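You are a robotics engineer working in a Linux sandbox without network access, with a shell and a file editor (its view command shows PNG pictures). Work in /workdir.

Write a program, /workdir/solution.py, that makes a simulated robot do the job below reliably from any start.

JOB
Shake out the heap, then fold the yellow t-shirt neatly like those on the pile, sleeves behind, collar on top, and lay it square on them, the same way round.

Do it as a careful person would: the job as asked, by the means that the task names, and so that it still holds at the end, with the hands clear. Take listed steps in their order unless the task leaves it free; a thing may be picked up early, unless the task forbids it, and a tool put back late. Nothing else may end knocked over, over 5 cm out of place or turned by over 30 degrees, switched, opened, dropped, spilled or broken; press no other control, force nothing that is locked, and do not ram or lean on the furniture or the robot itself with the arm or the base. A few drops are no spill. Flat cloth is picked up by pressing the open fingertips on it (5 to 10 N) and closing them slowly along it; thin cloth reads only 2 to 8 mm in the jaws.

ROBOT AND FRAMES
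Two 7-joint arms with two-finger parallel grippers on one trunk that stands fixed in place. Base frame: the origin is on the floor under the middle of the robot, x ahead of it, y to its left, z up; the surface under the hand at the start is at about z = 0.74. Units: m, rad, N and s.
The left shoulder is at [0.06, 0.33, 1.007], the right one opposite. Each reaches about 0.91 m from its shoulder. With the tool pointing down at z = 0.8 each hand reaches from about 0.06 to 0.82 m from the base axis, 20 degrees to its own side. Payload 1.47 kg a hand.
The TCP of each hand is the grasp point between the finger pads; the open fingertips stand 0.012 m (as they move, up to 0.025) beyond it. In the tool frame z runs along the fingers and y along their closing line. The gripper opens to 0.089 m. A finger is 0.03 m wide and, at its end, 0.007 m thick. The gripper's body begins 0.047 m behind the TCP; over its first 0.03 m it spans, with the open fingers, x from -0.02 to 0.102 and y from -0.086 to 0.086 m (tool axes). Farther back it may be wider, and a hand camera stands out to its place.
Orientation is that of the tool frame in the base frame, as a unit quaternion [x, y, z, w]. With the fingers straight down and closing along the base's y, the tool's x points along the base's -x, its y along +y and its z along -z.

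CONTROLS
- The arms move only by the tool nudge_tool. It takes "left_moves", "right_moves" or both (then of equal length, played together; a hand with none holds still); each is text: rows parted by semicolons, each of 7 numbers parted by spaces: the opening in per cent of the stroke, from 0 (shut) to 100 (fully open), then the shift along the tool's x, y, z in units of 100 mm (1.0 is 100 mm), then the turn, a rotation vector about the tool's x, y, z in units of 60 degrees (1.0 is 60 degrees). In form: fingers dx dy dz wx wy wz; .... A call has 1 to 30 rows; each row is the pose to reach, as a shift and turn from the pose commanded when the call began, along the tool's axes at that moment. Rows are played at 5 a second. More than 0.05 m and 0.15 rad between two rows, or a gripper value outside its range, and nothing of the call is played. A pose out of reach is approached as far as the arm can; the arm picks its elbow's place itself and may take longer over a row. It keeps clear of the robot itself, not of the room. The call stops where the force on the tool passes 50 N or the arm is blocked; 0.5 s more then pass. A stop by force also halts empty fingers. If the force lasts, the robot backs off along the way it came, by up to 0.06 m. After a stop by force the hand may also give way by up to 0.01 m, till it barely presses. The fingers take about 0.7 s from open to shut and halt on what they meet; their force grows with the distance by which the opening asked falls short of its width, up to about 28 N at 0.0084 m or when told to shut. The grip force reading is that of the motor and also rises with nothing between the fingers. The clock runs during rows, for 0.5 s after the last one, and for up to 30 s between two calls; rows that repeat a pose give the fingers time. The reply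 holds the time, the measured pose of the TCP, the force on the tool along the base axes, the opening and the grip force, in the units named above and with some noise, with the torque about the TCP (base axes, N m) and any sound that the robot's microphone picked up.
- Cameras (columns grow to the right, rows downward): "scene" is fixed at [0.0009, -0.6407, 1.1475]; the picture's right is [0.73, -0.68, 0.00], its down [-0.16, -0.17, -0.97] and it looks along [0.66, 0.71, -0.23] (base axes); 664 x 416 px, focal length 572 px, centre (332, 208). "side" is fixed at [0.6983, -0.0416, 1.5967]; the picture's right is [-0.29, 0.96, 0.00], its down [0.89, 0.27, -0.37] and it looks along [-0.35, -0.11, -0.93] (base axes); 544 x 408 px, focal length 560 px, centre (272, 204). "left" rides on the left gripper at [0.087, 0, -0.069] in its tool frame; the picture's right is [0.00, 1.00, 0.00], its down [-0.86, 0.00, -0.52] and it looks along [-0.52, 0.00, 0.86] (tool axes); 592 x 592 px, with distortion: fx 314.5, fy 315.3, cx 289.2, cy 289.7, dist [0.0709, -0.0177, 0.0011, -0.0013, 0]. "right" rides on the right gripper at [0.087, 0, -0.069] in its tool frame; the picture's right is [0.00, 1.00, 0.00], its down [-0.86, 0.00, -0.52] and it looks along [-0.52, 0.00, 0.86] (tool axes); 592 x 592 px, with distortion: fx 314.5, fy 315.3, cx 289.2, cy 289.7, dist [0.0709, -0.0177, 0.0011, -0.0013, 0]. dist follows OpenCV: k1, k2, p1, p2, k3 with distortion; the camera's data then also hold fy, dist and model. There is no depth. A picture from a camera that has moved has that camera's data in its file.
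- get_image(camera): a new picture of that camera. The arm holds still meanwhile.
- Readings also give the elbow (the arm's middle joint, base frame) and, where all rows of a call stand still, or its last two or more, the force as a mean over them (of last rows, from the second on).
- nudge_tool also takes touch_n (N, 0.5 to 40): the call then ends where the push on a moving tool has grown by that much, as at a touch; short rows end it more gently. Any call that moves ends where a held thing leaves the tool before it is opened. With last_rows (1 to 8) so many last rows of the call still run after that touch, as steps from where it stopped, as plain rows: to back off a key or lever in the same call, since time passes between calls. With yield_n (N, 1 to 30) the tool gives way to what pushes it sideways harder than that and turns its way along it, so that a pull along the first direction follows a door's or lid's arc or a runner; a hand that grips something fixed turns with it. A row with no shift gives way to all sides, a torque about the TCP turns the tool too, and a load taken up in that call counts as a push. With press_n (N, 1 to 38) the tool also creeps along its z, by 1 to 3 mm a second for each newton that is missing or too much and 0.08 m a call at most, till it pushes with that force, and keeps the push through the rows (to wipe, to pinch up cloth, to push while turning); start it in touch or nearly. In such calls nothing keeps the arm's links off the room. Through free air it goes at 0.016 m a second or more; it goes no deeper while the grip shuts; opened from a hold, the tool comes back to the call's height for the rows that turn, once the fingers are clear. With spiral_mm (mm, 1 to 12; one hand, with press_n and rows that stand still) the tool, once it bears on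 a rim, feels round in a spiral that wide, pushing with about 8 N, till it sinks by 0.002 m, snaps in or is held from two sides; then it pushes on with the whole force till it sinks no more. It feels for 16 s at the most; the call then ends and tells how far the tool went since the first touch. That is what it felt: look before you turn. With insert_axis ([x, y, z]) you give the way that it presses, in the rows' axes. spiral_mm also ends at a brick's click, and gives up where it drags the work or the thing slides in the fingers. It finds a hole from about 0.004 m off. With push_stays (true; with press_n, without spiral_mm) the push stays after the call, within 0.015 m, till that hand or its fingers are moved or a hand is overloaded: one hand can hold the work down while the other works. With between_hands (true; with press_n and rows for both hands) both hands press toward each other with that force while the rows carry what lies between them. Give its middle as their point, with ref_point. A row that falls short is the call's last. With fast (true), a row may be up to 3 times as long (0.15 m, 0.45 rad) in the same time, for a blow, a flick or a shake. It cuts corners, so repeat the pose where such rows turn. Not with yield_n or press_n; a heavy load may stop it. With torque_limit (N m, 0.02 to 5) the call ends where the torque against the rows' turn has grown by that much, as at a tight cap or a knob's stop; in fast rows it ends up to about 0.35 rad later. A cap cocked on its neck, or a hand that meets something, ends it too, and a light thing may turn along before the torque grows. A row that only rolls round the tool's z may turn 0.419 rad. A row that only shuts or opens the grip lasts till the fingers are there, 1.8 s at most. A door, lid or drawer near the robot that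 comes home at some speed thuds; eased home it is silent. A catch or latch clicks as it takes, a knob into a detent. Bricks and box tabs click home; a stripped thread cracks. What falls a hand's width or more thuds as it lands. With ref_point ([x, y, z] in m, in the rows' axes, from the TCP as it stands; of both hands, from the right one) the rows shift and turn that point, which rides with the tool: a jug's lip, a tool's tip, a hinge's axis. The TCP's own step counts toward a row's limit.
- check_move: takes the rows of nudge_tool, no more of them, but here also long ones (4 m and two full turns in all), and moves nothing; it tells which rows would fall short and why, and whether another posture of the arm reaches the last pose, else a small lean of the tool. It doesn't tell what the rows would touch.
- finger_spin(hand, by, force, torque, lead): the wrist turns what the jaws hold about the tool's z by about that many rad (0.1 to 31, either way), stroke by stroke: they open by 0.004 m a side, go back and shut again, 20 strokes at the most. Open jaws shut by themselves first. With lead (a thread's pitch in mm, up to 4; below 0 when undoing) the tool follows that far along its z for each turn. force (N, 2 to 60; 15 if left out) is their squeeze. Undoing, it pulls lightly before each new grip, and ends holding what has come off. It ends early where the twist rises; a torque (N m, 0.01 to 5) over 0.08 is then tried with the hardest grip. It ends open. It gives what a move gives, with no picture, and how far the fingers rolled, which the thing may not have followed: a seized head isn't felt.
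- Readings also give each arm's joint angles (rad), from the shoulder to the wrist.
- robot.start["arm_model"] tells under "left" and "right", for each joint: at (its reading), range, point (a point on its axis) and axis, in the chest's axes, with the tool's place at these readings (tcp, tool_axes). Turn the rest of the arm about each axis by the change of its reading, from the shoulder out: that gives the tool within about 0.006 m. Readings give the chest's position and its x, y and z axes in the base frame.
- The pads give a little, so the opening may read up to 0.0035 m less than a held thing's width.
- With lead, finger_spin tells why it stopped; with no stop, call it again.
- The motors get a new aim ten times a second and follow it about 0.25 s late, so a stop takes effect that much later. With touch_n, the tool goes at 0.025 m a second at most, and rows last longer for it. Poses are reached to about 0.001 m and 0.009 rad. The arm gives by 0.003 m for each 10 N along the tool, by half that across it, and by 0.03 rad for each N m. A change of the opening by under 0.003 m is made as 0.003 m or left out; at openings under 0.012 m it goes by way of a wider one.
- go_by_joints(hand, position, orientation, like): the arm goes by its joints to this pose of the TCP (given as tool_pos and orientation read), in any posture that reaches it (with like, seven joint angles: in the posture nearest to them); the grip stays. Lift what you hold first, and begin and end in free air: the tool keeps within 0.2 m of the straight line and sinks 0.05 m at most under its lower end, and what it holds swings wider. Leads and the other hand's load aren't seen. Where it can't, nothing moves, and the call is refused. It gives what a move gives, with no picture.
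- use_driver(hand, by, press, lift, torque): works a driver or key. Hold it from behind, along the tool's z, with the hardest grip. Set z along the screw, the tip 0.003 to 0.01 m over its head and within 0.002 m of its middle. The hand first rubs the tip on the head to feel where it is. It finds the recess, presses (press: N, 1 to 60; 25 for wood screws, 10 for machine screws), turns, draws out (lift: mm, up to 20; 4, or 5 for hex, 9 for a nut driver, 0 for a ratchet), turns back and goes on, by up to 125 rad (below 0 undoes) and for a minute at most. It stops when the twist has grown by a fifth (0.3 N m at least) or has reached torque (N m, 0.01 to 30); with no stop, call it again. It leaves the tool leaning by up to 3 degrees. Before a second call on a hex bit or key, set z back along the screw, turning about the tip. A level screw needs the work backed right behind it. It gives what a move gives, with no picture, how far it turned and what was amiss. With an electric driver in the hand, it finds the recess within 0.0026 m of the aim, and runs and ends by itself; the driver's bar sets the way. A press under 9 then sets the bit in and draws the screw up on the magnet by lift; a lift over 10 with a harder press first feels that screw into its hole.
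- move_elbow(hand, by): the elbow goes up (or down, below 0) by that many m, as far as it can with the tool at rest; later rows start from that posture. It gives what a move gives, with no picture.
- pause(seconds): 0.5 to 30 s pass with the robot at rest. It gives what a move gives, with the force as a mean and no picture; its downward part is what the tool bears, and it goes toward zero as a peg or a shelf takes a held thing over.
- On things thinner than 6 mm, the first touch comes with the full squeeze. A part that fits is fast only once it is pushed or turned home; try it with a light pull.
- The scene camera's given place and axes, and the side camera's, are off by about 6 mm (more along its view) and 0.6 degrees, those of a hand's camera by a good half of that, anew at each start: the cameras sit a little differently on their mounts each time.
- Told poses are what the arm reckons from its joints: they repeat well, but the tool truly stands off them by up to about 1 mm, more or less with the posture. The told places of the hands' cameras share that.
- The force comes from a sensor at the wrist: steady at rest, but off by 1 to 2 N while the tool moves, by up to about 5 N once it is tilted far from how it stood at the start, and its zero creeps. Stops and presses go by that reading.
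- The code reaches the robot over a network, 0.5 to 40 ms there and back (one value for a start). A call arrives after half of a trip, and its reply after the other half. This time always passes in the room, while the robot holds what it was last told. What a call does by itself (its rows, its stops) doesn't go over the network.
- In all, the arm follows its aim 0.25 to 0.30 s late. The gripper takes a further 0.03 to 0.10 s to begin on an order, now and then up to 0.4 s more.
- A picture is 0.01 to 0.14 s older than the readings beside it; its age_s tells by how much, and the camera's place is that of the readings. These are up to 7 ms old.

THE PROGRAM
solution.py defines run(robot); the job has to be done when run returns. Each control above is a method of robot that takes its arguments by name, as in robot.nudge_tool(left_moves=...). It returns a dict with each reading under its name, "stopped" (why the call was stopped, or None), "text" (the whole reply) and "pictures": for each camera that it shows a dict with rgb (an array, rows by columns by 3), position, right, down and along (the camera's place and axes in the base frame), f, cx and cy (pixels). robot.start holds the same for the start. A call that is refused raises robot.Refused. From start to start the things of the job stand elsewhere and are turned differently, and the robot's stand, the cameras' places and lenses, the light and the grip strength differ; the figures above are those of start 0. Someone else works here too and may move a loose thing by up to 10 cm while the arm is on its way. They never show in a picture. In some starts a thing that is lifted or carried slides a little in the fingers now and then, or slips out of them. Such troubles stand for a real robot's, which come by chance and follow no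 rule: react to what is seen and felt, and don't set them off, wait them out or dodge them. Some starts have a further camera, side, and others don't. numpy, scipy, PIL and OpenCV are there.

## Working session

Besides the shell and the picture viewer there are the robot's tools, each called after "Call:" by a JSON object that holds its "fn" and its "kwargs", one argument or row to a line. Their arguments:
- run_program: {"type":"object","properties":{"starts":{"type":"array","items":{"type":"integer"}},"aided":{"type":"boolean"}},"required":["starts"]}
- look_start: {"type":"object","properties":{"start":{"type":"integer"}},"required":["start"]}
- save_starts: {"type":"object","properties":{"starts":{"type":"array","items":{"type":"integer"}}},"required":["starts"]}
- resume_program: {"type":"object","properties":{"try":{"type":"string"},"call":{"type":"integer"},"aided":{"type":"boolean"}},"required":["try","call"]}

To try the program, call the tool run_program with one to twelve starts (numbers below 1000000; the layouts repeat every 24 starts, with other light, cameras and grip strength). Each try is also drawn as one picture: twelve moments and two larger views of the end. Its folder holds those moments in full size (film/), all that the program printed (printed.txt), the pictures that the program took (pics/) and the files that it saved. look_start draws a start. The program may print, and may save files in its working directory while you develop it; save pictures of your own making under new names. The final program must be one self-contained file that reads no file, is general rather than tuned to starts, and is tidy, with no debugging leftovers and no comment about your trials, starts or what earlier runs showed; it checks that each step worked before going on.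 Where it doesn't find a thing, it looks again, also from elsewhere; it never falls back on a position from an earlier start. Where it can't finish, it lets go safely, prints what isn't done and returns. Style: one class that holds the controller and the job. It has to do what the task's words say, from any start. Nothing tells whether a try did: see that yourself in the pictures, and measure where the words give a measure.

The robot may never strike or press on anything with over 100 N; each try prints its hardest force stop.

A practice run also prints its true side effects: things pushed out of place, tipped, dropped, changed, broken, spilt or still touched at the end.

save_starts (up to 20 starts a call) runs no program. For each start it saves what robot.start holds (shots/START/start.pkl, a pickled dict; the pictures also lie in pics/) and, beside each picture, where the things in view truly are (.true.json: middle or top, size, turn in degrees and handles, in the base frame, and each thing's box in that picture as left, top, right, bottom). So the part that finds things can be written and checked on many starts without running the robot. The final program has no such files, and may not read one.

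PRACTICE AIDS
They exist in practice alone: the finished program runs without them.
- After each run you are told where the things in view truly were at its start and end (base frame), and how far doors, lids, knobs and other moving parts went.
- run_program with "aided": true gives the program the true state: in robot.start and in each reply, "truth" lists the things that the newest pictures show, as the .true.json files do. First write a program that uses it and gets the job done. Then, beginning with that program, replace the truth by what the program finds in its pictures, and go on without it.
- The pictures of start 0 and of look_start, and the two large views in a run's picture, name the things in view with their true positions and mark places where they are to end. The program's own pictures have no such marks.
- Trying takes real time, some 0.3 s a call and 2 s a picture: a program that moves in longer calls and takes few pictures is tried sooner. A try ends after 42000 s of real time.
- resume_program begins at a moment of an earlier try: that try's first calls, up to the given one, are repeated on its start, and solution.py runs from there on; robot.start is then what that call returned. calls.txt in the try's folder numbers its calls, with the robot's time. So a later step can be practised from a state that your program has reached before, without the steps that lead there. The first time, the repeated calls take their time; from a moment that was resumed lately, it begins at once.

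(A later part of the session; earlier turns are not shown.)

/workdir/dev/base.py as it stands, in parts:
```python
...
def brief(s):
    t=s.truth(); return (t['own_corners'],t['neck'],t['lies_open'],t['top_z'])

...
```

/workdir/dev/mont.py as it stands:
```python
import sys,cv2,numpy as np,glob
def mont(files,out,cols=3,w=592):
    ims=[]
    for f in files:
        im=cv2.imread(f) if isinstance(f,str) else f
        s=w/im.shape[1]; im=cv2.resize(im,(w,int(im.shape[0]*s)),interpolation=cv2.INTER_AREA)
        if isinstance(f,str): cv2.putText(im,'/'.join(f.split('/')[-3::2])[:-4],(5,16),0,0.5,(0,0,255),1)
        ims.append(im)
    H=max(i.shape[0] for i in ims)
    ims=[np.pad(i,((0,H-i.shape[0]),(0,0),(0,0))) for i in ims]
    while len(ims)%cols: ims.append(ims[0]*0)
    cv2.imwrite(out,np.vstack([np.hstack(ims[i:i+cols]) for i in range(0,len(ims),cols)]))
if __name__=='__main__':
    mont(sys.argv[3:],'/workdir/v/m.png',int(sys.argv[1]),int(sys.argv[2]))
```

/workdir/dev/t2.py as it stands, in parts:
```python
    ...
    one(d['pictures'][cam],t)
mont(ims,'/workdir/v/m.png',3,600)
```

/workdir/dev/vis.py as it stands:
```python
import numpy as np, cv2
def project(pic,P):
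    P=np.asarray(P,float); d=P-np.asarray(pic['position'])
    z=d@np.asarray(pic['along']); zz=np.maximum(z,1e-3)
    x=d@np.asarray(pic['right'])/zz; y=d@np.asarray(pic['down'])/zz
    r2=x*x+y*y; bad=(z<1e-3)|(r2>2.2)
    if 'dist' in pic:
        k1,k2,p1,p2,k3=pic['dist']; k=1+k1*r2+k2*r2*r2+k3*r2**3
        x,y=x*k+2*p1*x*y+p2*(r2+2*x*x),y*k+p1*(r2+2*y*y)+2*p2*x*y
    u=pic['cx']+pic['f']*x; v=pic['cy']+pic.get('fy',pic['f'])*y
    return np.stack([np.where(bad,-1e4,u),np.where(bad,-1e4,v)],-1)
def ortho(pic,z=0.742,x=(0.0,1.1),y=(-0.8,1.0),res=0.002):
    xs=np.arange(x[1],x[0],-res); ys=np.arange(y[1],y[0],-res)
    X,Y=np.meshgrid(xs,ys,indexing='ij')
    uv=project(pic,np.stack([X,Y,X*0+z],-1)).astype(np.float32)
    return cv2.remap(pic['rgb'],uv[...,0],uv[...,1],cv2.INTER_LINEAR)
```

Call:
{"fn": "run_program", "kwargs": {
  "starts": [0,1,4,8,10,12],
  "aided": true
}}

```text
start 0: the program ran to its end; ended at 54 s after 25 calls; force stops 0; side effects: none; picture: runs/008_start0/film.png
truly, at the start (base frame, m): yellow painting t-shirt middle [0.581, -0.052, 0.772], its own corners (two of the hem, then the upper outer ends) [[0.66, -0.063, 0.741], [0.587, -0.057, 0.741], [0.551, 0.054, 0.741], [0.621, -0.138, 0.741]], the middle of its top edge [0.503, -0.015, 0.745], 21% lying open; folded yellow t-shirt middle [0.646, -0.321, 0.771], turned -99.0 degrees; folded yellow t-shirt middle [0.656, -0.324, 0.75], turned -101.0 degrees; white wavy ring middle [0.59, -0.567, 0.745], turned -38.0 degrees; white wavy ring middle [0.71, -0.567, 0.745], turned -83.0 degrees; orange wavy ring middle [0.59, -0.692, 0.745], turned -97.0 degrees
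truly, at the end (base frame, m): yellow painting t-shirt middle [0.478, 0.069, 0.745], its own corners (two of the hem, then the upper outer ends) [[0.286, -0.09, 0.757], [0.287, 0.217, 0.762], [0.584, 0.293, 0.746], [0.603, -0.106, 0.755]], the middle of its top edge [0.677, 0.067, 0.742], 91% lying open; folded yellow t-shirt middle [0.646, -0.321, 0.771], turned -99.0 degrees; folded yellow t-shirt middle [0.656, -0.324, 0.75], turned -101.0 degrees
wall 687.4071791172028

start 1: the program ran to its end; ended at 48 s after 15 calls; force stops 0; side effects: paint tee on the floor; picture: runs/008_start1/film.png
truly, at the start (base frame, m): yellow painting t-shirt middle [0.463, 0.067, 0.772], its own corners (two of the hem, then the upper outer ends) [[0.542, 0.062, 0.741], [0.469, 0.063, 0.741], [0.426, 0.172, 0.741], [0.508, -0.016, 0.741]], the middle of its top edge [0.382, 0.1, 0.745], 21% lying open; folded yellow t-shirt middle [0.613, -0.133, 0.771], turned -107.0 degrees; folded yellow t-shirt middle [0.623, -0.132, 0.75], turned -109.0 degrees; white wavy ring middle [0.54, -0.367, 0.745], turned -38.0 degrees
truly, at the end (base frame, m): yellow painting t-shirt middle [0.348, 0.605, 0.017], its own corners (two of the hem, then the upper outer ends) [[0.485, 0.535, 0.006], [0.437, 0.538, 0.007], [0.308, 0.724, 0.007], [0.417, 0.434, 0.006]], the middle of its top edge [0.336, 0.532, 0.008], 30% lying open; folded yellow t-shirt middle [0.589, -0.158, 0.771], turned -119.0 degrees; folded yellow t-shirt middle [0.651, -0.148, 0.75], turned -114.0 degrees
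ERR RuntimeError('left hand out of reach, approached as far as the arm can: row 3 (row 3: joint 4 at its end (1 is at the shoulder); short by 0.062 m and 0.157 rad)')

start 4: the program ran to its end; ended at 60 s after 25 calls; force stops 0; side effects: none; picture: runs/008_start4/film.png
truly, at the start (base frame, m): yellow painting t-shirt middle [0.56, 0.101, 0.772], its own corners (two of the hem, then the upper outer ends) [[0.639, 0.108, 0.741], [0.567, 0.097, 0.741], [0.508, 0.198, 0.741], [0.618, 0.026, 0.741]], the middle of its top edge [0.476, 0.121, 0.745], 21% lying open; folded yellow t-shirt middle [0.505, -0.189, 0.771], turned -89.0 degrees; folded yellow t-shirt middle [0.515, -0.185, 0.75], turned -92.0 degrees; white wavy ring middle [0.54, -0.417, 0.745], turned -38.0 degrees
truly, at the end (base frame, m): yellow painting t-shirt middle [0.482, 0.198, 0.744], its own corners (two of the hem, then the upper outer ends) [[0.27, 0.049, 0.765], [0.262, 0.348, 0.756], [0.593, 0.423, 0.75], [0.582, 0.004, 0.756]], the middle of its top edge [0.682, 0.194, 0.742], 94% lying open; folded yellow t-shirt middle [0.505, -0.189, 0.771], turned -89.0 degrees; folded yellow t-shirt middle [0.515, -0.185, 0.75], turned -92.0 degrees; white wavy ring middle [0.54, -0.417, 0.745], turned -38.0 degrees
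wall 720.9473235607147

start 8: the program ran to its end; ended at 37 s after 12 calls; force stops 0; side effects: none; picture: runs/008_start8/film.png
truly, at the start (base frame, m): yellow painting t-shirt middle [0.565, 0.36, 0.772], its own corners (two of the hem, then the upper outer ends) [[0.643, 0.376, 0.741], [0.572, 0.357, 0.741], [0.502, 0.45, 0.741], [0.631, 0.291, 0.741]], the middle of its top edge [0.479, 0.37, 0.745], 20% lying open; folded yellow t-shirt middle [0.538, 0.064, 0.771], turned -69.0 degrees; folded yellow t-shirt middle [0.546, 0.073, 0.75], turned -72.0 degrees; white wavy ring middle [0.59, -0.167, 0.745], turned -38.0 degrees
truly, at the end (base frame, m): yellow painting t-shirt middle [0.49, 0.675, 0.762], its own corners (two of the hem, then the upper outer ends) [[0.522, 0.706, 0.744], [0.541, 0.73, 0.752], [0.316, 0.68, 0.763], [0.53, 0.73, 0.668]], the middle of its top edge [0.525, 0.605, 0.756], 21% lying open; folded yellow t-shirt middle [0.538, 0.064, 0.771], turned -69.0 degrees; folded yellow t-shirt middle [0.546, 0.073, 0.75], turned -72.0 degrees
ERR RuntimeError('right hand out of reach, approached as far as the arm can: row 11 (row 11: the arm is stretched; short by 0.021 m and 0.332 rad)')

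start 10: the program ran to its end; ended at 51 s after 25 calls; force stops 0; side effects: none; picture: runs/008_start10/film.png
truly, at the start (base frame, m): yellow painting t-shirt middle [0.463, 0.297, 0.772], its own corners (two of the hem, then the upper outer ends) [[0.54, 0.278, 0.741], [0.469, 0.292, 0.741], [0.446, 0.406, 0.741], [0.493, 0.207, 0.741]], the middle of its top edge [0.39, 0.344, 0.745], 20% lying open; folded yellow t-shirt middle [0.602, 0.001, 0.771], turned -100.0 degrees; folded yellow t-shirt middle [0.612, -0.002, 0.75], turned -102.0 degrees; white wavy ring middle [0.54, -0.218, 0.745], turned -38.0 degrees; white wavy ring middle [0.66, -0.217, 0.745], turned -83.0 degrees
truly, at the end (base frame, m): yellow painting t-shirt middle [0.537, 0.533, 0.753], its own corners (two of the hem, then the upper outer ends) [[0.547, 0.566, 0.794], [0.286, 0.541, 0.762], [0.578, 0.583, 0.746], [0.611, 0.457, 0.747]], the middle of its top edge [0.693, 0.621, 0.742], 45% lying open; folded yellow t-shirt middle [0.602, 0.001, 0.771], turned -100.0 degrees; folded yellow t-shirt middle [0.612, -0.002, 0.75], turned -102.0 degrees; white wavy ring middle [0.54, -0.218, 0.745], turned -38.0 degrees
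wall 595.1845433712006

start 12: the program ran to its end; ended at 58 s after 25 calls; force stops 0; side effects: none; picture: runs/008_start12/film.png
truly, at the start (base frame, m): yellow painting t-shirt middle [0.63, -0.202, 0.772], its own corners (two of the hem, then the upper outer ends) [[0.706, -0.224, 0.741], [0.635, -0.207, 0.741], [0.617, -0.092, 0.741], [0.656, -0.293, 0.741]], the middle of its top edge [0.559, -0.152, 0.745], 20% lying open; folded yellow t-shirt middle [0.642, -0.446, 0.771], turned -73.0 degrees; folded yellow t-shirt middle [0.651, -0.435, 0.75], turned -75.0 degrees; white wavy ring middle [0.59, -0.667, 0.745], turned -38.0 degrees; white wavy ring middle [0.71, -0.667, 0.745], turned -83.0 degrees
truly, at the end (base frame, m): yellow painting t-shirt middle [0.499, -0.056, 0.744], its own corners (two of the hem, then the upper outer ends) [[0.283, -0.204, 0.751], [0.276, 0.092, 0.755], [0.6, 0.166, 0.751], [0.589, -0.265, 0.746]], the middle of its top edge [0.7, -0.052, 0.742], 96% lying open; folded yellow t-shirt middle [0.642, -0.446, 0.771], turned -73.0 degrees; folded yellow t-shirt middle [0.651, -0.435, 0.75], turned -75.0 degrees; white wavy ring middle [0.59, -0.667, 0.745], turned -38.0 degrees
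wall 694.9422793388367
```

```bash
cd /workdir; for f in runs/008*/log.txt; do echo $f; grep -E "wall|short|>|flat2" $f | cut -c1-250; done
```

```text
runs/008_start0/log.txt
[0.0|0] variant 1 wall 1798638432.5975294
[18.9|302]    > stopped in row 14 (left hand): the force on the tool changed by as much as was asked; the commanded pose now lies on the row's line, as far along as the tool got
[53.7|687] shot 5 left flat2 ([[0.286, -0.09, 0.757], [0.287, 0.217, 0.762], [0.584, 0.293, 0.746], [0.603, -0.106, 0.755]], [0.677, 0.067, 0.742], 0.91, 0.771)
[53.7|687] shot 6 side flat2 ([[0.286, -0.09, 0.757], [0.287, 0.217, 0.762], [0.584, 0.293, 0.746], [0.603, -0.106, 0.755]], [0.677, 0.067, 0.742], 0.91, 0.771)
runs/008_start1/log.txt
[0.0|0] variant 2 wall 1798638434.01214
[11.2|178]    > stopped in row 3 (right hand): the held thing left the tool; the commanded pose is now the measured one
[11.2|178] short left 0.463 [0.4242 0.1747 0.8471] [0.599 0.452 1.174]
[11.2|178] short right 0.344 [ 0.5151 -0.0337  0.8483] [0.593 0.047 1.173]
[40.8|572] short right 0.009 [ 0.3247 -0.0209  0.7823] [ 0.33  -0.018  0.79 ]
[48.0|599]    > left hand out of reach, approached as far as the arm can: row 3 (row 3: joint 4 at its end (1 is at the shoulder); short by 0.062 m and 0.157 rad)
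left hand out of reach, approached as far as the arm can: row 3 (row 3: joint 4 at its end (1 is at the shoulder); short by 0.062 m and 0.157 rad)
RuntimeError: left hand out of reach, approached as far as the arm can: row 3 (row 3: joint 4 at its end (1 is at the shoulder); short by 0.062 m and 0.157 rad)
runs/008_start10/log.txt
[0.0|0] variant 0 wall 1798638432.7693777
[15.8|237]    > stopped in row 14 (right hand): the force on the tool changed by as much as was asked; the commanded pose now lies on the row's line, as far along as the tool got
[42.0|509] short right 0.007 [0.5868 0.2152 1.2865] [0.586 0.215 1.294]
[51.3|595] shot 5 left flat2 ([[0.547, 0.566, 0.794], [0.286, 0.541, 0.762], [0.578, 0.583, 0.746], [0.611, 0.457, 0.747]], [0.693, 0.621, 0.742], 0.45, 0.794)
[51.3|595] shot 6 side flat2 ([[0.547, 0.566, 0.794], [0.286, 0.541, 0.762], [0.578, 0.583, 0.746], [0.611, 0.457, 0.747]], [0.693, 0.621, 0.742], 0.45, 0.794)
runs/008_start12/log.txt
[0.0|0] variant 2 wall 1798638431.346803
[19.8|300]    > stopped in row 14 (right hand): the force on the tool changed by as much as was asked; the commanded pose now lies on the row's line, as far along as the tool got
[57.5|695] shot 5 left flat2 ([[0.283, -0.204, 0.751], [0.276, 0.092, 0.755], [0.6, 0.166, 0.751], [0.589, -0.265, 0.746]], [0.7, -0.052, 0.742], 0.96, 0.764)
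[57.5|695] shot 6 side flat2 ([[0.283, -0.204, 0.751], [0.276, 0.092, 0.755], [0.6, 0.166, 0.751], [0.589, -0.265, 0.746]], [0.7, -0.052, 0.742], 0.96, 0.764)
runs/008_start4/log.txt
[0.0|0] variant 1 wall 1798638434.0318525
[20.0|296]    > stopped in row 14 (left hand): the force on the tool changed by as much as was asked; the commanded pose now lies on the row's line, as far along as the tool got
[48.2|595] short right 0.006 [0.5854 0.0379 1.2946] [0.588 0.036 1.3  ]
[59.8|721] shot 5 left flat2 ([[0.27, 0.049, 0.765], [0.262, 0.348, 0.756], [0.593, 0.423, 0.75], [0.582, 0.004, 0.756]], [0.682, 0.194, 0.742], 0.94, 0.769)
[59.8|721] shot 6 side flat2 ([[0.27, 0.049, 0.765], [0.262, 0.348, 0.756], [0.593, 0.423, 0.75], [0.582, 0.004, 0.756]], [0.682, 0.194, 0.742], 0.94, 0.769)
runs/008_start8/log.txt
[0.0|0] variant 2 wall 1798638434.1011226
[20.4|296] short right 0.008 [0.5909 0.2384 1.1607] [0.589 0.237 1.168]
[23.2|327]    > stopped in row 11 (right hand): the held thing left the tool; the commanded pose is now the measured one
[29.3|412] short right 0.012 [0.3248 0.2045 0.7805] [0.33 0.21 0.79]
[37.2|453]    > right hand out of reach, approached as far as the arm can: row 11 (row 11: the arm is stretched; short by 0.021 m and 0.332 rad)
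right hand out of reach, approached as far as the arm can: row 11 (row 11: the arm is stretched; short by 0.021 m and 0.332 rad)
RuntimeError: right hand out of reach, approached as far as the arm can: row 11 (row 11: the arm is stretched; short by 0.021 m and 0.332 rad)
```

```bash
cd /workdir; for s in 0 1 8 10; do echo == $s; grep -E "pressed|shut|up |taut|half|shaken|laid" runs/008_start$s/log.txt | cut -c1-200; done
cat > dev/sv.py <<'E'
import sys,glob,pickle; sys.path.insert(0,'/workdir/dev')
from vis import *; from mont import mont
def view(f,half=0.33,res=0.0011,z=0.745,c=None):
    d=pickle.load(open(f,'rb')); t=[t for t in d.get('truth') or [] if 'painting' in t['name']]
    if c is None: c=t[0]['centre']
    o=ortho(d['pic'],z,(c[0]-half,c[0]+half),(c[1]-half,c[1]+half),res)[:,:,::-1].copy()
    if t:
        for i,p in enumerate(t[0]['own_corners']+[t[0]['neck']]):
            cv2.circle(o,(int((c[1]+half-p[1])/res),int((c[0]+half-p[0])/res)),2,(255,0,0),-1)
    cv2.putText(o,f.split('/')[-2]+' '+f.split('/')[-1][5:-4],(5,18),0,0.6,(0,0,255),1)
    return o
if __name__=='__main__':
    mont([view(f,float(sys.argv[3]),float(sys.argv[3])*2/int(sys.argv[2])) for f in sys.argv[4:]],'/workdir/v/m.png',int(sys.argv[1]),int(sys.argv[2]))
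E
python3 dev/sv.py 3 560 0.3 runs/008_start{0,4,12}/*left_flat1.pkl runs/008_start{0,4,12}/*left_flat2.pkl
```

```text
== 0
[6.5|51] pressed {'left': ([0.5513, 0.0557, 0.7674], [-1.0, 0.7, 6.8], 0.0403, 0.9), 'right': ([0.6277, -0.1548, 0.7626], [-1.8, 0.0, 6.4], 0.04, 0.9)}
[12.6|205] shut {'left': ([0.5513, 0.0548, 0.7679], [-1.0, -0.2, 7.3], 0.0044, 27.8), 'right': ([0.6282, -0.155, 0.7633], [-0.5, 0.0, 7.3], 0.0041, 8.4)}
[15.7|258] up {'left': ([0.6016, 0.2649, 1.1693], [0.0, -0.4, -0.1], 0.0041, 27.7), 'right': ([0.5976, -0.1349, 1.1692], [0.6, 0.3, -0.3], 0.0037, 8.9)}
[18.9|302] taut {'left': ([0.6004, 0.3173, 1.1742], [0.1, -2.6, -0.5], 0.0041, 27.5), 'right': ([0.5986, -0.1888, 1.1729], [0.4, 2.8, -0.3], 0.0037, 7.3)}
[18.9|302] half 0.24279048159211436
[20.9|326] shaken {'left': ([0.6007, 0.3076, 1.1736], [0.3, -1.0, -0.9], 0.0041, 27.8), 'right': ([0.6, -0.1794, 1.1748], [0.2, 0.8, -0.3], 0.0037, 8.5)}
[25.1|386] laid {'left': ([0.33, 0.3065, 0.7897], [0.2, -0.7, 0.5], 0.0041, 27.7), 'right': ([0.3296, -0.1781, 0.7886], [0.1, 0.7, -0.1], 0.0037, 8.5)}
[32.4|435] pressed {'left': ([0.5692, 0.234, 0.7665], [-1.9, 0.5, 7.3], 0.0407, 1.5), 'right': ([0.5908, -0.0616, 0.7633], [-1.4, -0.9, 6.7], 0.0403, 1.7)}
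[38.7|529] shut {'left': ([0.5696, 0.2336, 0.7674], [-1.7, -0.5, 7.0], 0.0044, 8.4), 'right': ([0.5913, -0.0607, 0.764], [-1.4, -0.2, 7.0], 0.0033, 27.9)}
[42.1|569] up {'left': ([0.5913, 0.2131, 1.2994], [-0.3, 0.2, -0.4], 0.0044, 8.1), 'right': ([0.5883, -0.0919, 1.2975], [1.5, 1.5, -1.0], 0.0033, 27.9)}
[44.7|595] shaken {'left': ([0.5905, 0.2148, 1.3022], [0.0, -0.2, -0.1], 0.0044, 7.7), 'right': ([0.589, -0.0901, 1.3018], [1.6, 1.1, -1.3], 0.0033, 27.5)}
[50.7|656] laid {'left': ([0.2905, 0.2136, 0.7792], [0.4, -0.2, -0.1], 0.0044, 8.2), 'right': ([0.2922, -0.0846, 0.7793], [0.3, 0.1, 0.2], 0.003, 27.5)}
== 1
[6.2|53] pressed {'left': ([0.4245, 0.1744, 0.766], [-2.2, 0.8, 8.4], 0.0407, 1.7), 'right': ([0.5163, -0.032, 0.7674], [1.3, 1.0, 4.7], 0.0428, 1.9)}
[10.0|152] shut {'left': ([0.4251, 0.1735, 0.7674], [-1.5, -0.6, 6.1], 0.004, 27.5), 'right': ([0.5145, -0.0326, 0.766], [-1.6, -0.3, 5.4], 0.0, 22.7)}
[11.2|178] up {'left': ([0.4242, 0.1747, 0.8471], [0.0, 0.0, 0.0], 0.004, 27.8), 'right': ([0.5151, -0.0337, 0.8483], [0.2, 0.0, -0.2], 0.0, 22.0)}
[34.7|485] taut {'left': ([0.5973, 0.5311, 1.1742], [0.5, -0.6, 0.0], 0.004, 27.8), 'right': ([0.5954, -0.0303, 1.1737], [0.2, -0.3, -0.2], 0.0, 22.4)}
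[34.7|485] half 0.2700118508466017
[36.5|510] shaken {'left': ([0.5971, 0.5197, 1.1804], [-0.2, -1.1, 2.2], 0.004, 28.2), 'right': ([0.5927, -0.0234, 1.1857], [-1.4, -1.4, 2.8], 0.0, 23.0)}
[40.8|572] laid {'left': ([0.3273, 0.5218, 0.7862], [0.7, 0.2, -0.1], 0.004, 28.4), 'right': ([0.3247, -0.0209, 0.7823], [0.2, 0.0, 0.0], 0.0, 22.8)}
== 8
[6.9|60] pressed {'left': ([0.5013, 0.4513, 0.7669], [-0.7, 0.1, 6.8], 0.0399, 0.9), 'right': ([0.6326, 0.268, 0.7677], [-2.5, -2.6, 5.4], 0.0413, 0.4)}
[17.4|257] shut {'left': ([0.5008, 0.4506, 0.7676], [-1.4, -1.3, 7.1], 0.005, 16.8), 'right': ([0.6374, 0.2723, 0.7643], [-0.2, -0.3, 7.1], 0.0017, 2.2)}
[20.4|296] up {'left': ([0.5942, 0.6466, 1.1706], [0.3, -0.2, -0.3], 0.0043, 27.7), 'right': ([0.5909, 0.2384, 1.1607], [-0.1, 0.4, -0.7], 0.0013, 2.1)}
[23.2|327] taut {'left': ([0.5933, 0.694, 1.1722], [0.1, 0.0, -0.5], 0.0043, 27.3), 'right': ([0.5903, 0.1905, 1.1684], [-0.1, 0.0, 0.3], 0.0003, 0.0)}
[23.2|327] half 0.2389164054133044
[25.0|345] shaken {'left': ([0.5931, 0.6812, 1.1798], [-0.7, -0.8, 1.8], 0.0043, 27.7), 'right': ([0.5885, 0.1977, 1.1829], [-0.6, -1.6, 5.2], 0.0003, 0.1)}
[29.3|412] laid {'left': ([0.3272, 0.6895, 0.7845], [0.5, 0.1, 0.1], 0.0043, 27.8), 'right': ([0.3248, 0.2045, 0.7805], [-0.2, 0.6, 0.0], 0.0003, 0.1)}
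== 10
[6.1|48] pressed {'left': ([0.4465, 0.4082, 0.7672], [-1.3, -1.4, 7.2], 0.0403, 1.3), 'right': ([0.4975, 0.1899, 0.7656], [-0.8, -1.3, 6.6], 0.0403, 0.9)}
[8.6|106] shut {'left': ([0.4464, 0.4084, 0.7684], [-2.6, -0.6, 9.3], 0.0035, 28.3), 'right': ([0.4969, 0.1909, 0.7661], [-0.7, 0.5, 7.1], 0.0032, 27.8)}
[12.5|184] up {'left': ([0.5963, 0.5827, 1.1713], [-0.1, -0.4, -0.1], 0.0035, 27.9), 'right': ([0.5917, 0.1767, 1.1651], [-0.2, 0.3, -0.7], 0.0032, 28.1)}
[15.8|237] taut {'left': ([0.5966, 0.6356, 1.173], [0.1, -3.5, -0.3], 0.0035, 28.0), 'right': ([0.5913, 0.1247, 1.1707], [-0.2, 3.2, -0.6], 0.0032, 28.5)}
[15.8|237] half 0.24320684218875954
[17.6|263] shaken {'left': ([0.5945, 0.6264, 1.1748], [-0.9, -2.5, 0.7], 0.0035, 28.4), 'right': ([0.5906, 0.1347, 1.1719], [-0.1, 0.6, -0.8], 0.0032, 27.6)}
[22.5|329] laid {'left': ([0.3301, 0.6298, 0.7882], [0.4, -1.2, -0.3], 0.0035, 27.8), 'right': ([0.3322, 0.1411, 0.7871], [0.1, 1.0, -0.2], 0.0032, 27.3)}
[31.9|372] pressed {'left': ([0.5808, 0.5576, 0.7665], [-0.6, -1.0, 7.4], 0.0409, 1.5), 'right': ([0.5929, 0.2438, 0.7722], [-1.5, -1.2, 5.6], 0.0403, 0.5)}
[37.9|459] shut {'left': ([0.5803, 0.5581, 0.7674], [-1.5, -0.1, 6.5], 0.0041, 10.6), 'right': ([0.5942, 0.2439, 0.7677], [-2.5, -1.9, 6.3], 0.0, 22.6)}
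[42.0|509] up {'left': ([0.5878, 0.5391, 1.2973], [0.0, -0.1, -0.7], 0.0035, 9.8), 'right': ([0.5868, 0.2152, 1.2865], [0.1, 0.0, -0.3], 0.0, 22.4)}
[43.9|529] shaken {'left': ([0.5871, 0.5374, 1.3081], [-1.5, -0.8, 1.8], 0.0035, 9.6), 'right': ([0.5838, 0.2129, 1.2999], [-0.3, -1.2, 1.6], 0.0, 22.6)}
[48.5|576] laid {'left': ([0.2886, 0.5401, 0.7761], [0.2, -0.3, 0.3], 0.0035, 9.5), 'right': ([0.2895, 0.2282, 0.7754], [0.7, -0.5, 0.1], 0.0, 22.6)}
```

View /workdir/v/m.png

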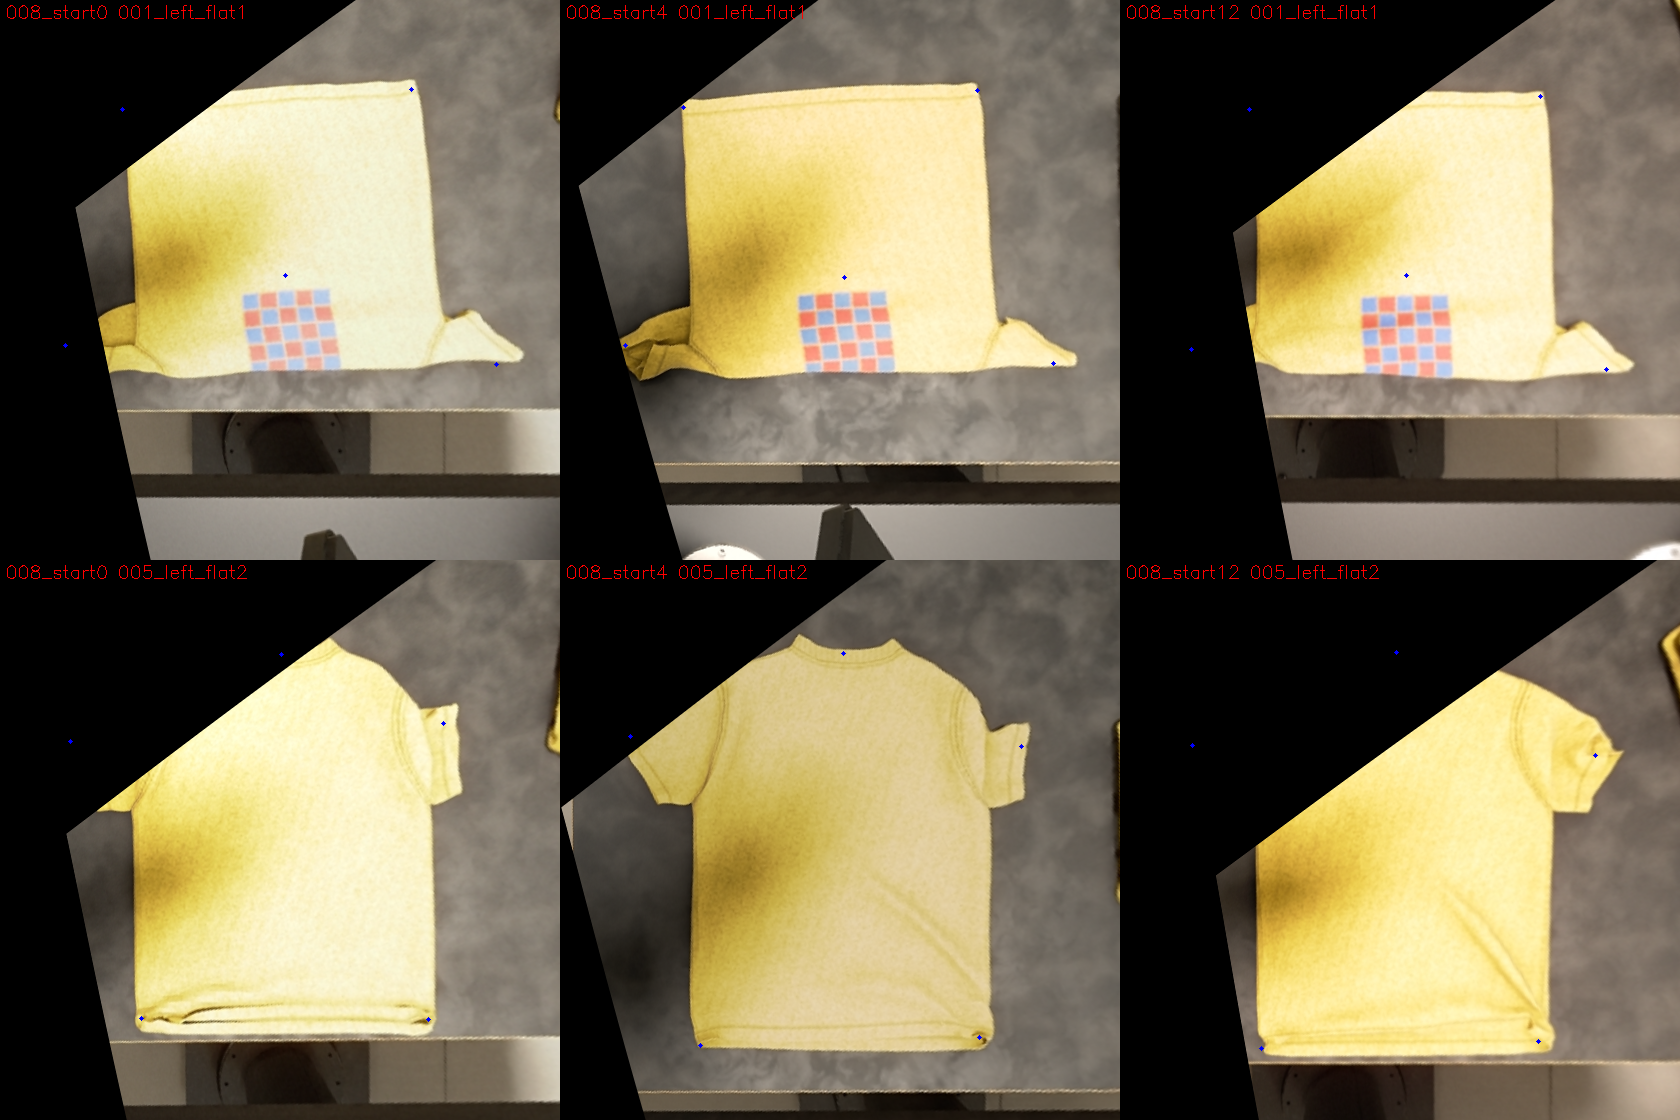

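```bash
cd /workdir; for s in 008_start4/log.txt 008_start12/log.txt 005_start7/printed.txt 005_start11/printed.txt; do echo == $s; grep -E "\] (pressed|shut|up) " runs/$s | cut -c1-200; done; grep -A22 "\] pressed" runs/005_start0/printed.txt | tail -12 | cut -c1-250; python3 dev/mont.py 4 440 runs/008_start1/film/0{2,3,4,5}*.png
```

```text
== 008_start4/log.txt
[6.6|55] pressed {'left': ([0.5074, 0.2, 0.7668], [-2.0, 0.5, 7.5], 0.0403, 1.2), 'right': ([0.628, 0.0116, 0.765], [-1.8, -1.1, 6.7], 0.04, 1.3)}
[13.0|198] shut {'left': ([0.5075, 0.1989, 0.7682], [-2.0, -0.5, 7.2], 0.0043, 17.3), 'right': ([0.6287, 0.0116, 0.7657], [-1.0, -1.5, 6.5], 0.0041, 8.8)}
[16.7|256] up {'left': ([0.5988, 0.3957, 1.1719], [0.2, -0.5, -0.4], 0.0041, 27.6), 'right': ([0.5934, -0.0064, 1.1684], [-0.4, 0.3, -0.4], 0.0035, 8.7)}
[37.7|457] pressed {'left': ([0.5776, 0.3637, 0.766], [-0.5, -0.6, 6.9], 0.0409, 1.6), 'right': ([0.5951, 0.0639, 0.7657], [-1.2, -1.9, 7.5], 0.0403, 1.8)}
[43.9|549] shut {'left': ([0.5773, 0.3636, 0.767], [-2.1, -1.3, 7.0], 0.0035, 8.3), 'right': ([0.595, 0.0653, 0.7662], [-2.1, -0.5, 7.6], 0.0032, 28.2)}
[48.2|595] up {'left': ([0.5902, 0.3463, 1.299], [0.7, -0.5, -0.4], 0.0035, 8.0), 'right': ([0.5854, 0.0379, 1.2946], [-0.6, 0.3, -0.5], 0.0032, 27.8)}
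== 008_start12/log.txt
[6.6|53] pressed {'left': ([0.6171, -0.0905, 0.7666], [-1.0, 0.7, 6.9], 0.0404, 1.0), 'right': ([0.6598, -0.3109, 0.7646], [-2.5, -0.1, 7.9], 0.0408, 1.0)}
[12.7|196] shut {'left': ([0.6168, -0.0921, 0.7675], [-0.3, -0.9, 7.1], 0.0044, 28.3), 'right': ([0.6602, -0.3111, 0.7654], [-1.0, 0.6, 6.2], 0.0036, 7.5)}
[16.5|259] up {'left': ([0.599, 0.138, 1.1696], [0.0, -0.6, 0.1], 0.0044, 28.5), 'right': ([0.5998, -0.2611, 1.1694], [-0.1, 0.5, -0.8], 0.0036, 6.9)}
[35.6|459] pressed {'left': ([0.5871, 0.1074, 0.7662], [-1.3, 0.9, 6.9], 0.0404, 1.4), 'right': ([0.6016, -0.1861, 0.7652], [-1.9, -1.1, 6.9], 0.04, 2.0)}
[41.8|546] shut {'left': ([0.5871, 0.1063, 0.7668], [-1.2, -0.2, 6.7], 0.0029, 5.3), 'right': ([0.6017, -0.1853, 0.7658], [-2.7, -0.3, 7.2], 0.0029, 11.5)}
[45.3|583] up {'left': ([0.5887, 0.0928, 1.2973], [0.1, 0.0, -0.3], 0.0023, 4.4), 'right': ([0.5887, -0.2116, 1.2993], [-0.1, 0.8, -0.6], 0.0023, 11.5)}
== 005_start7/printed.txt
[12.1|42] pressed {'left': ([0.4282, 0.0812, 0.7674], [-1.1, 1.0, 6.7], 0.04, 0.5), 'right': ([0.5096, -0.1275, 0.7656], [-1.1, -0.5, 6.1], 0.0405, 0.7)}
[19.6|191] shut {'left': ([0.4282, 0.0796, 0.7683], [-2.0, 0.6, 7.9], 0.0071, 3.7), 'right': ([0.51, -0.1273, 0.7663], [-1.2, -0.8, 6.2], 0.0032, 20.7)}
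[23.2|254] up {'left': ([0.5914, 0.2908, 1.2809], [0.1, 0.1, -0.5], 0.0041, 22.0), 'right': ([0.5894, -0.0719, 1.2785], [-0.4, -0.1, -0.5], 0.0032, 20.0)}
== 005_start11/printed.txt
[13.5|47] pressed {'left': ([0.4829, 0.0994, 0.7669], [-1.9, 0.6, 7.7], 0.0408, 1.6), 'right': ([0.5886, -0.0968, 0.7654], [-1.5, -0.5, 6.7], 0.0408, 1.6)}
[21.1|193] shut {'left': ([0.4827, 0.0984, 0.768], [-1.7, 0.0, 7.2], 0.0063, 4.4), 'right': ([0.5895, -0.0963, 0.7662], [-0.7, -0.9, 7.1], 0.0033, 27.6)}
[24.4|252] up {'left': ([0.5919, 0.3286, 1.2806], [-0.1, -0.2, -0.4], 0.0036, 28.3), 'right': ([0.5869, -0.0365, 1.278], [-0.3, -0.6, -0.1], 0.0033, 27.8)}
right_tool_pos: [0.627, -0.1545, 0.7635]
right_orientation: [0.82, -0.573, 0.0, -0.002]
right_force: [0.2, -0.2, 1.3]
right_mean force: [0.23, -0.06, 0.48]
right_torque: [0.04, 0.01, 0.0]
right_finger_gap: 0.0403
right_grip_force: 0.3
right_joint angles: [1.082, 1.037, -1.04, 1.635, 1.002, 1.082, 0.96]
right_elbow: [0.2249, -0.1162, 1.133]
left joints allow a turn about the tool's z of: [6.109, -1.222]
right joints allow a turn about the tool's z of: [2.094, -5.061]
chest position: [-0.0001, -0.0, 1.0069]
```

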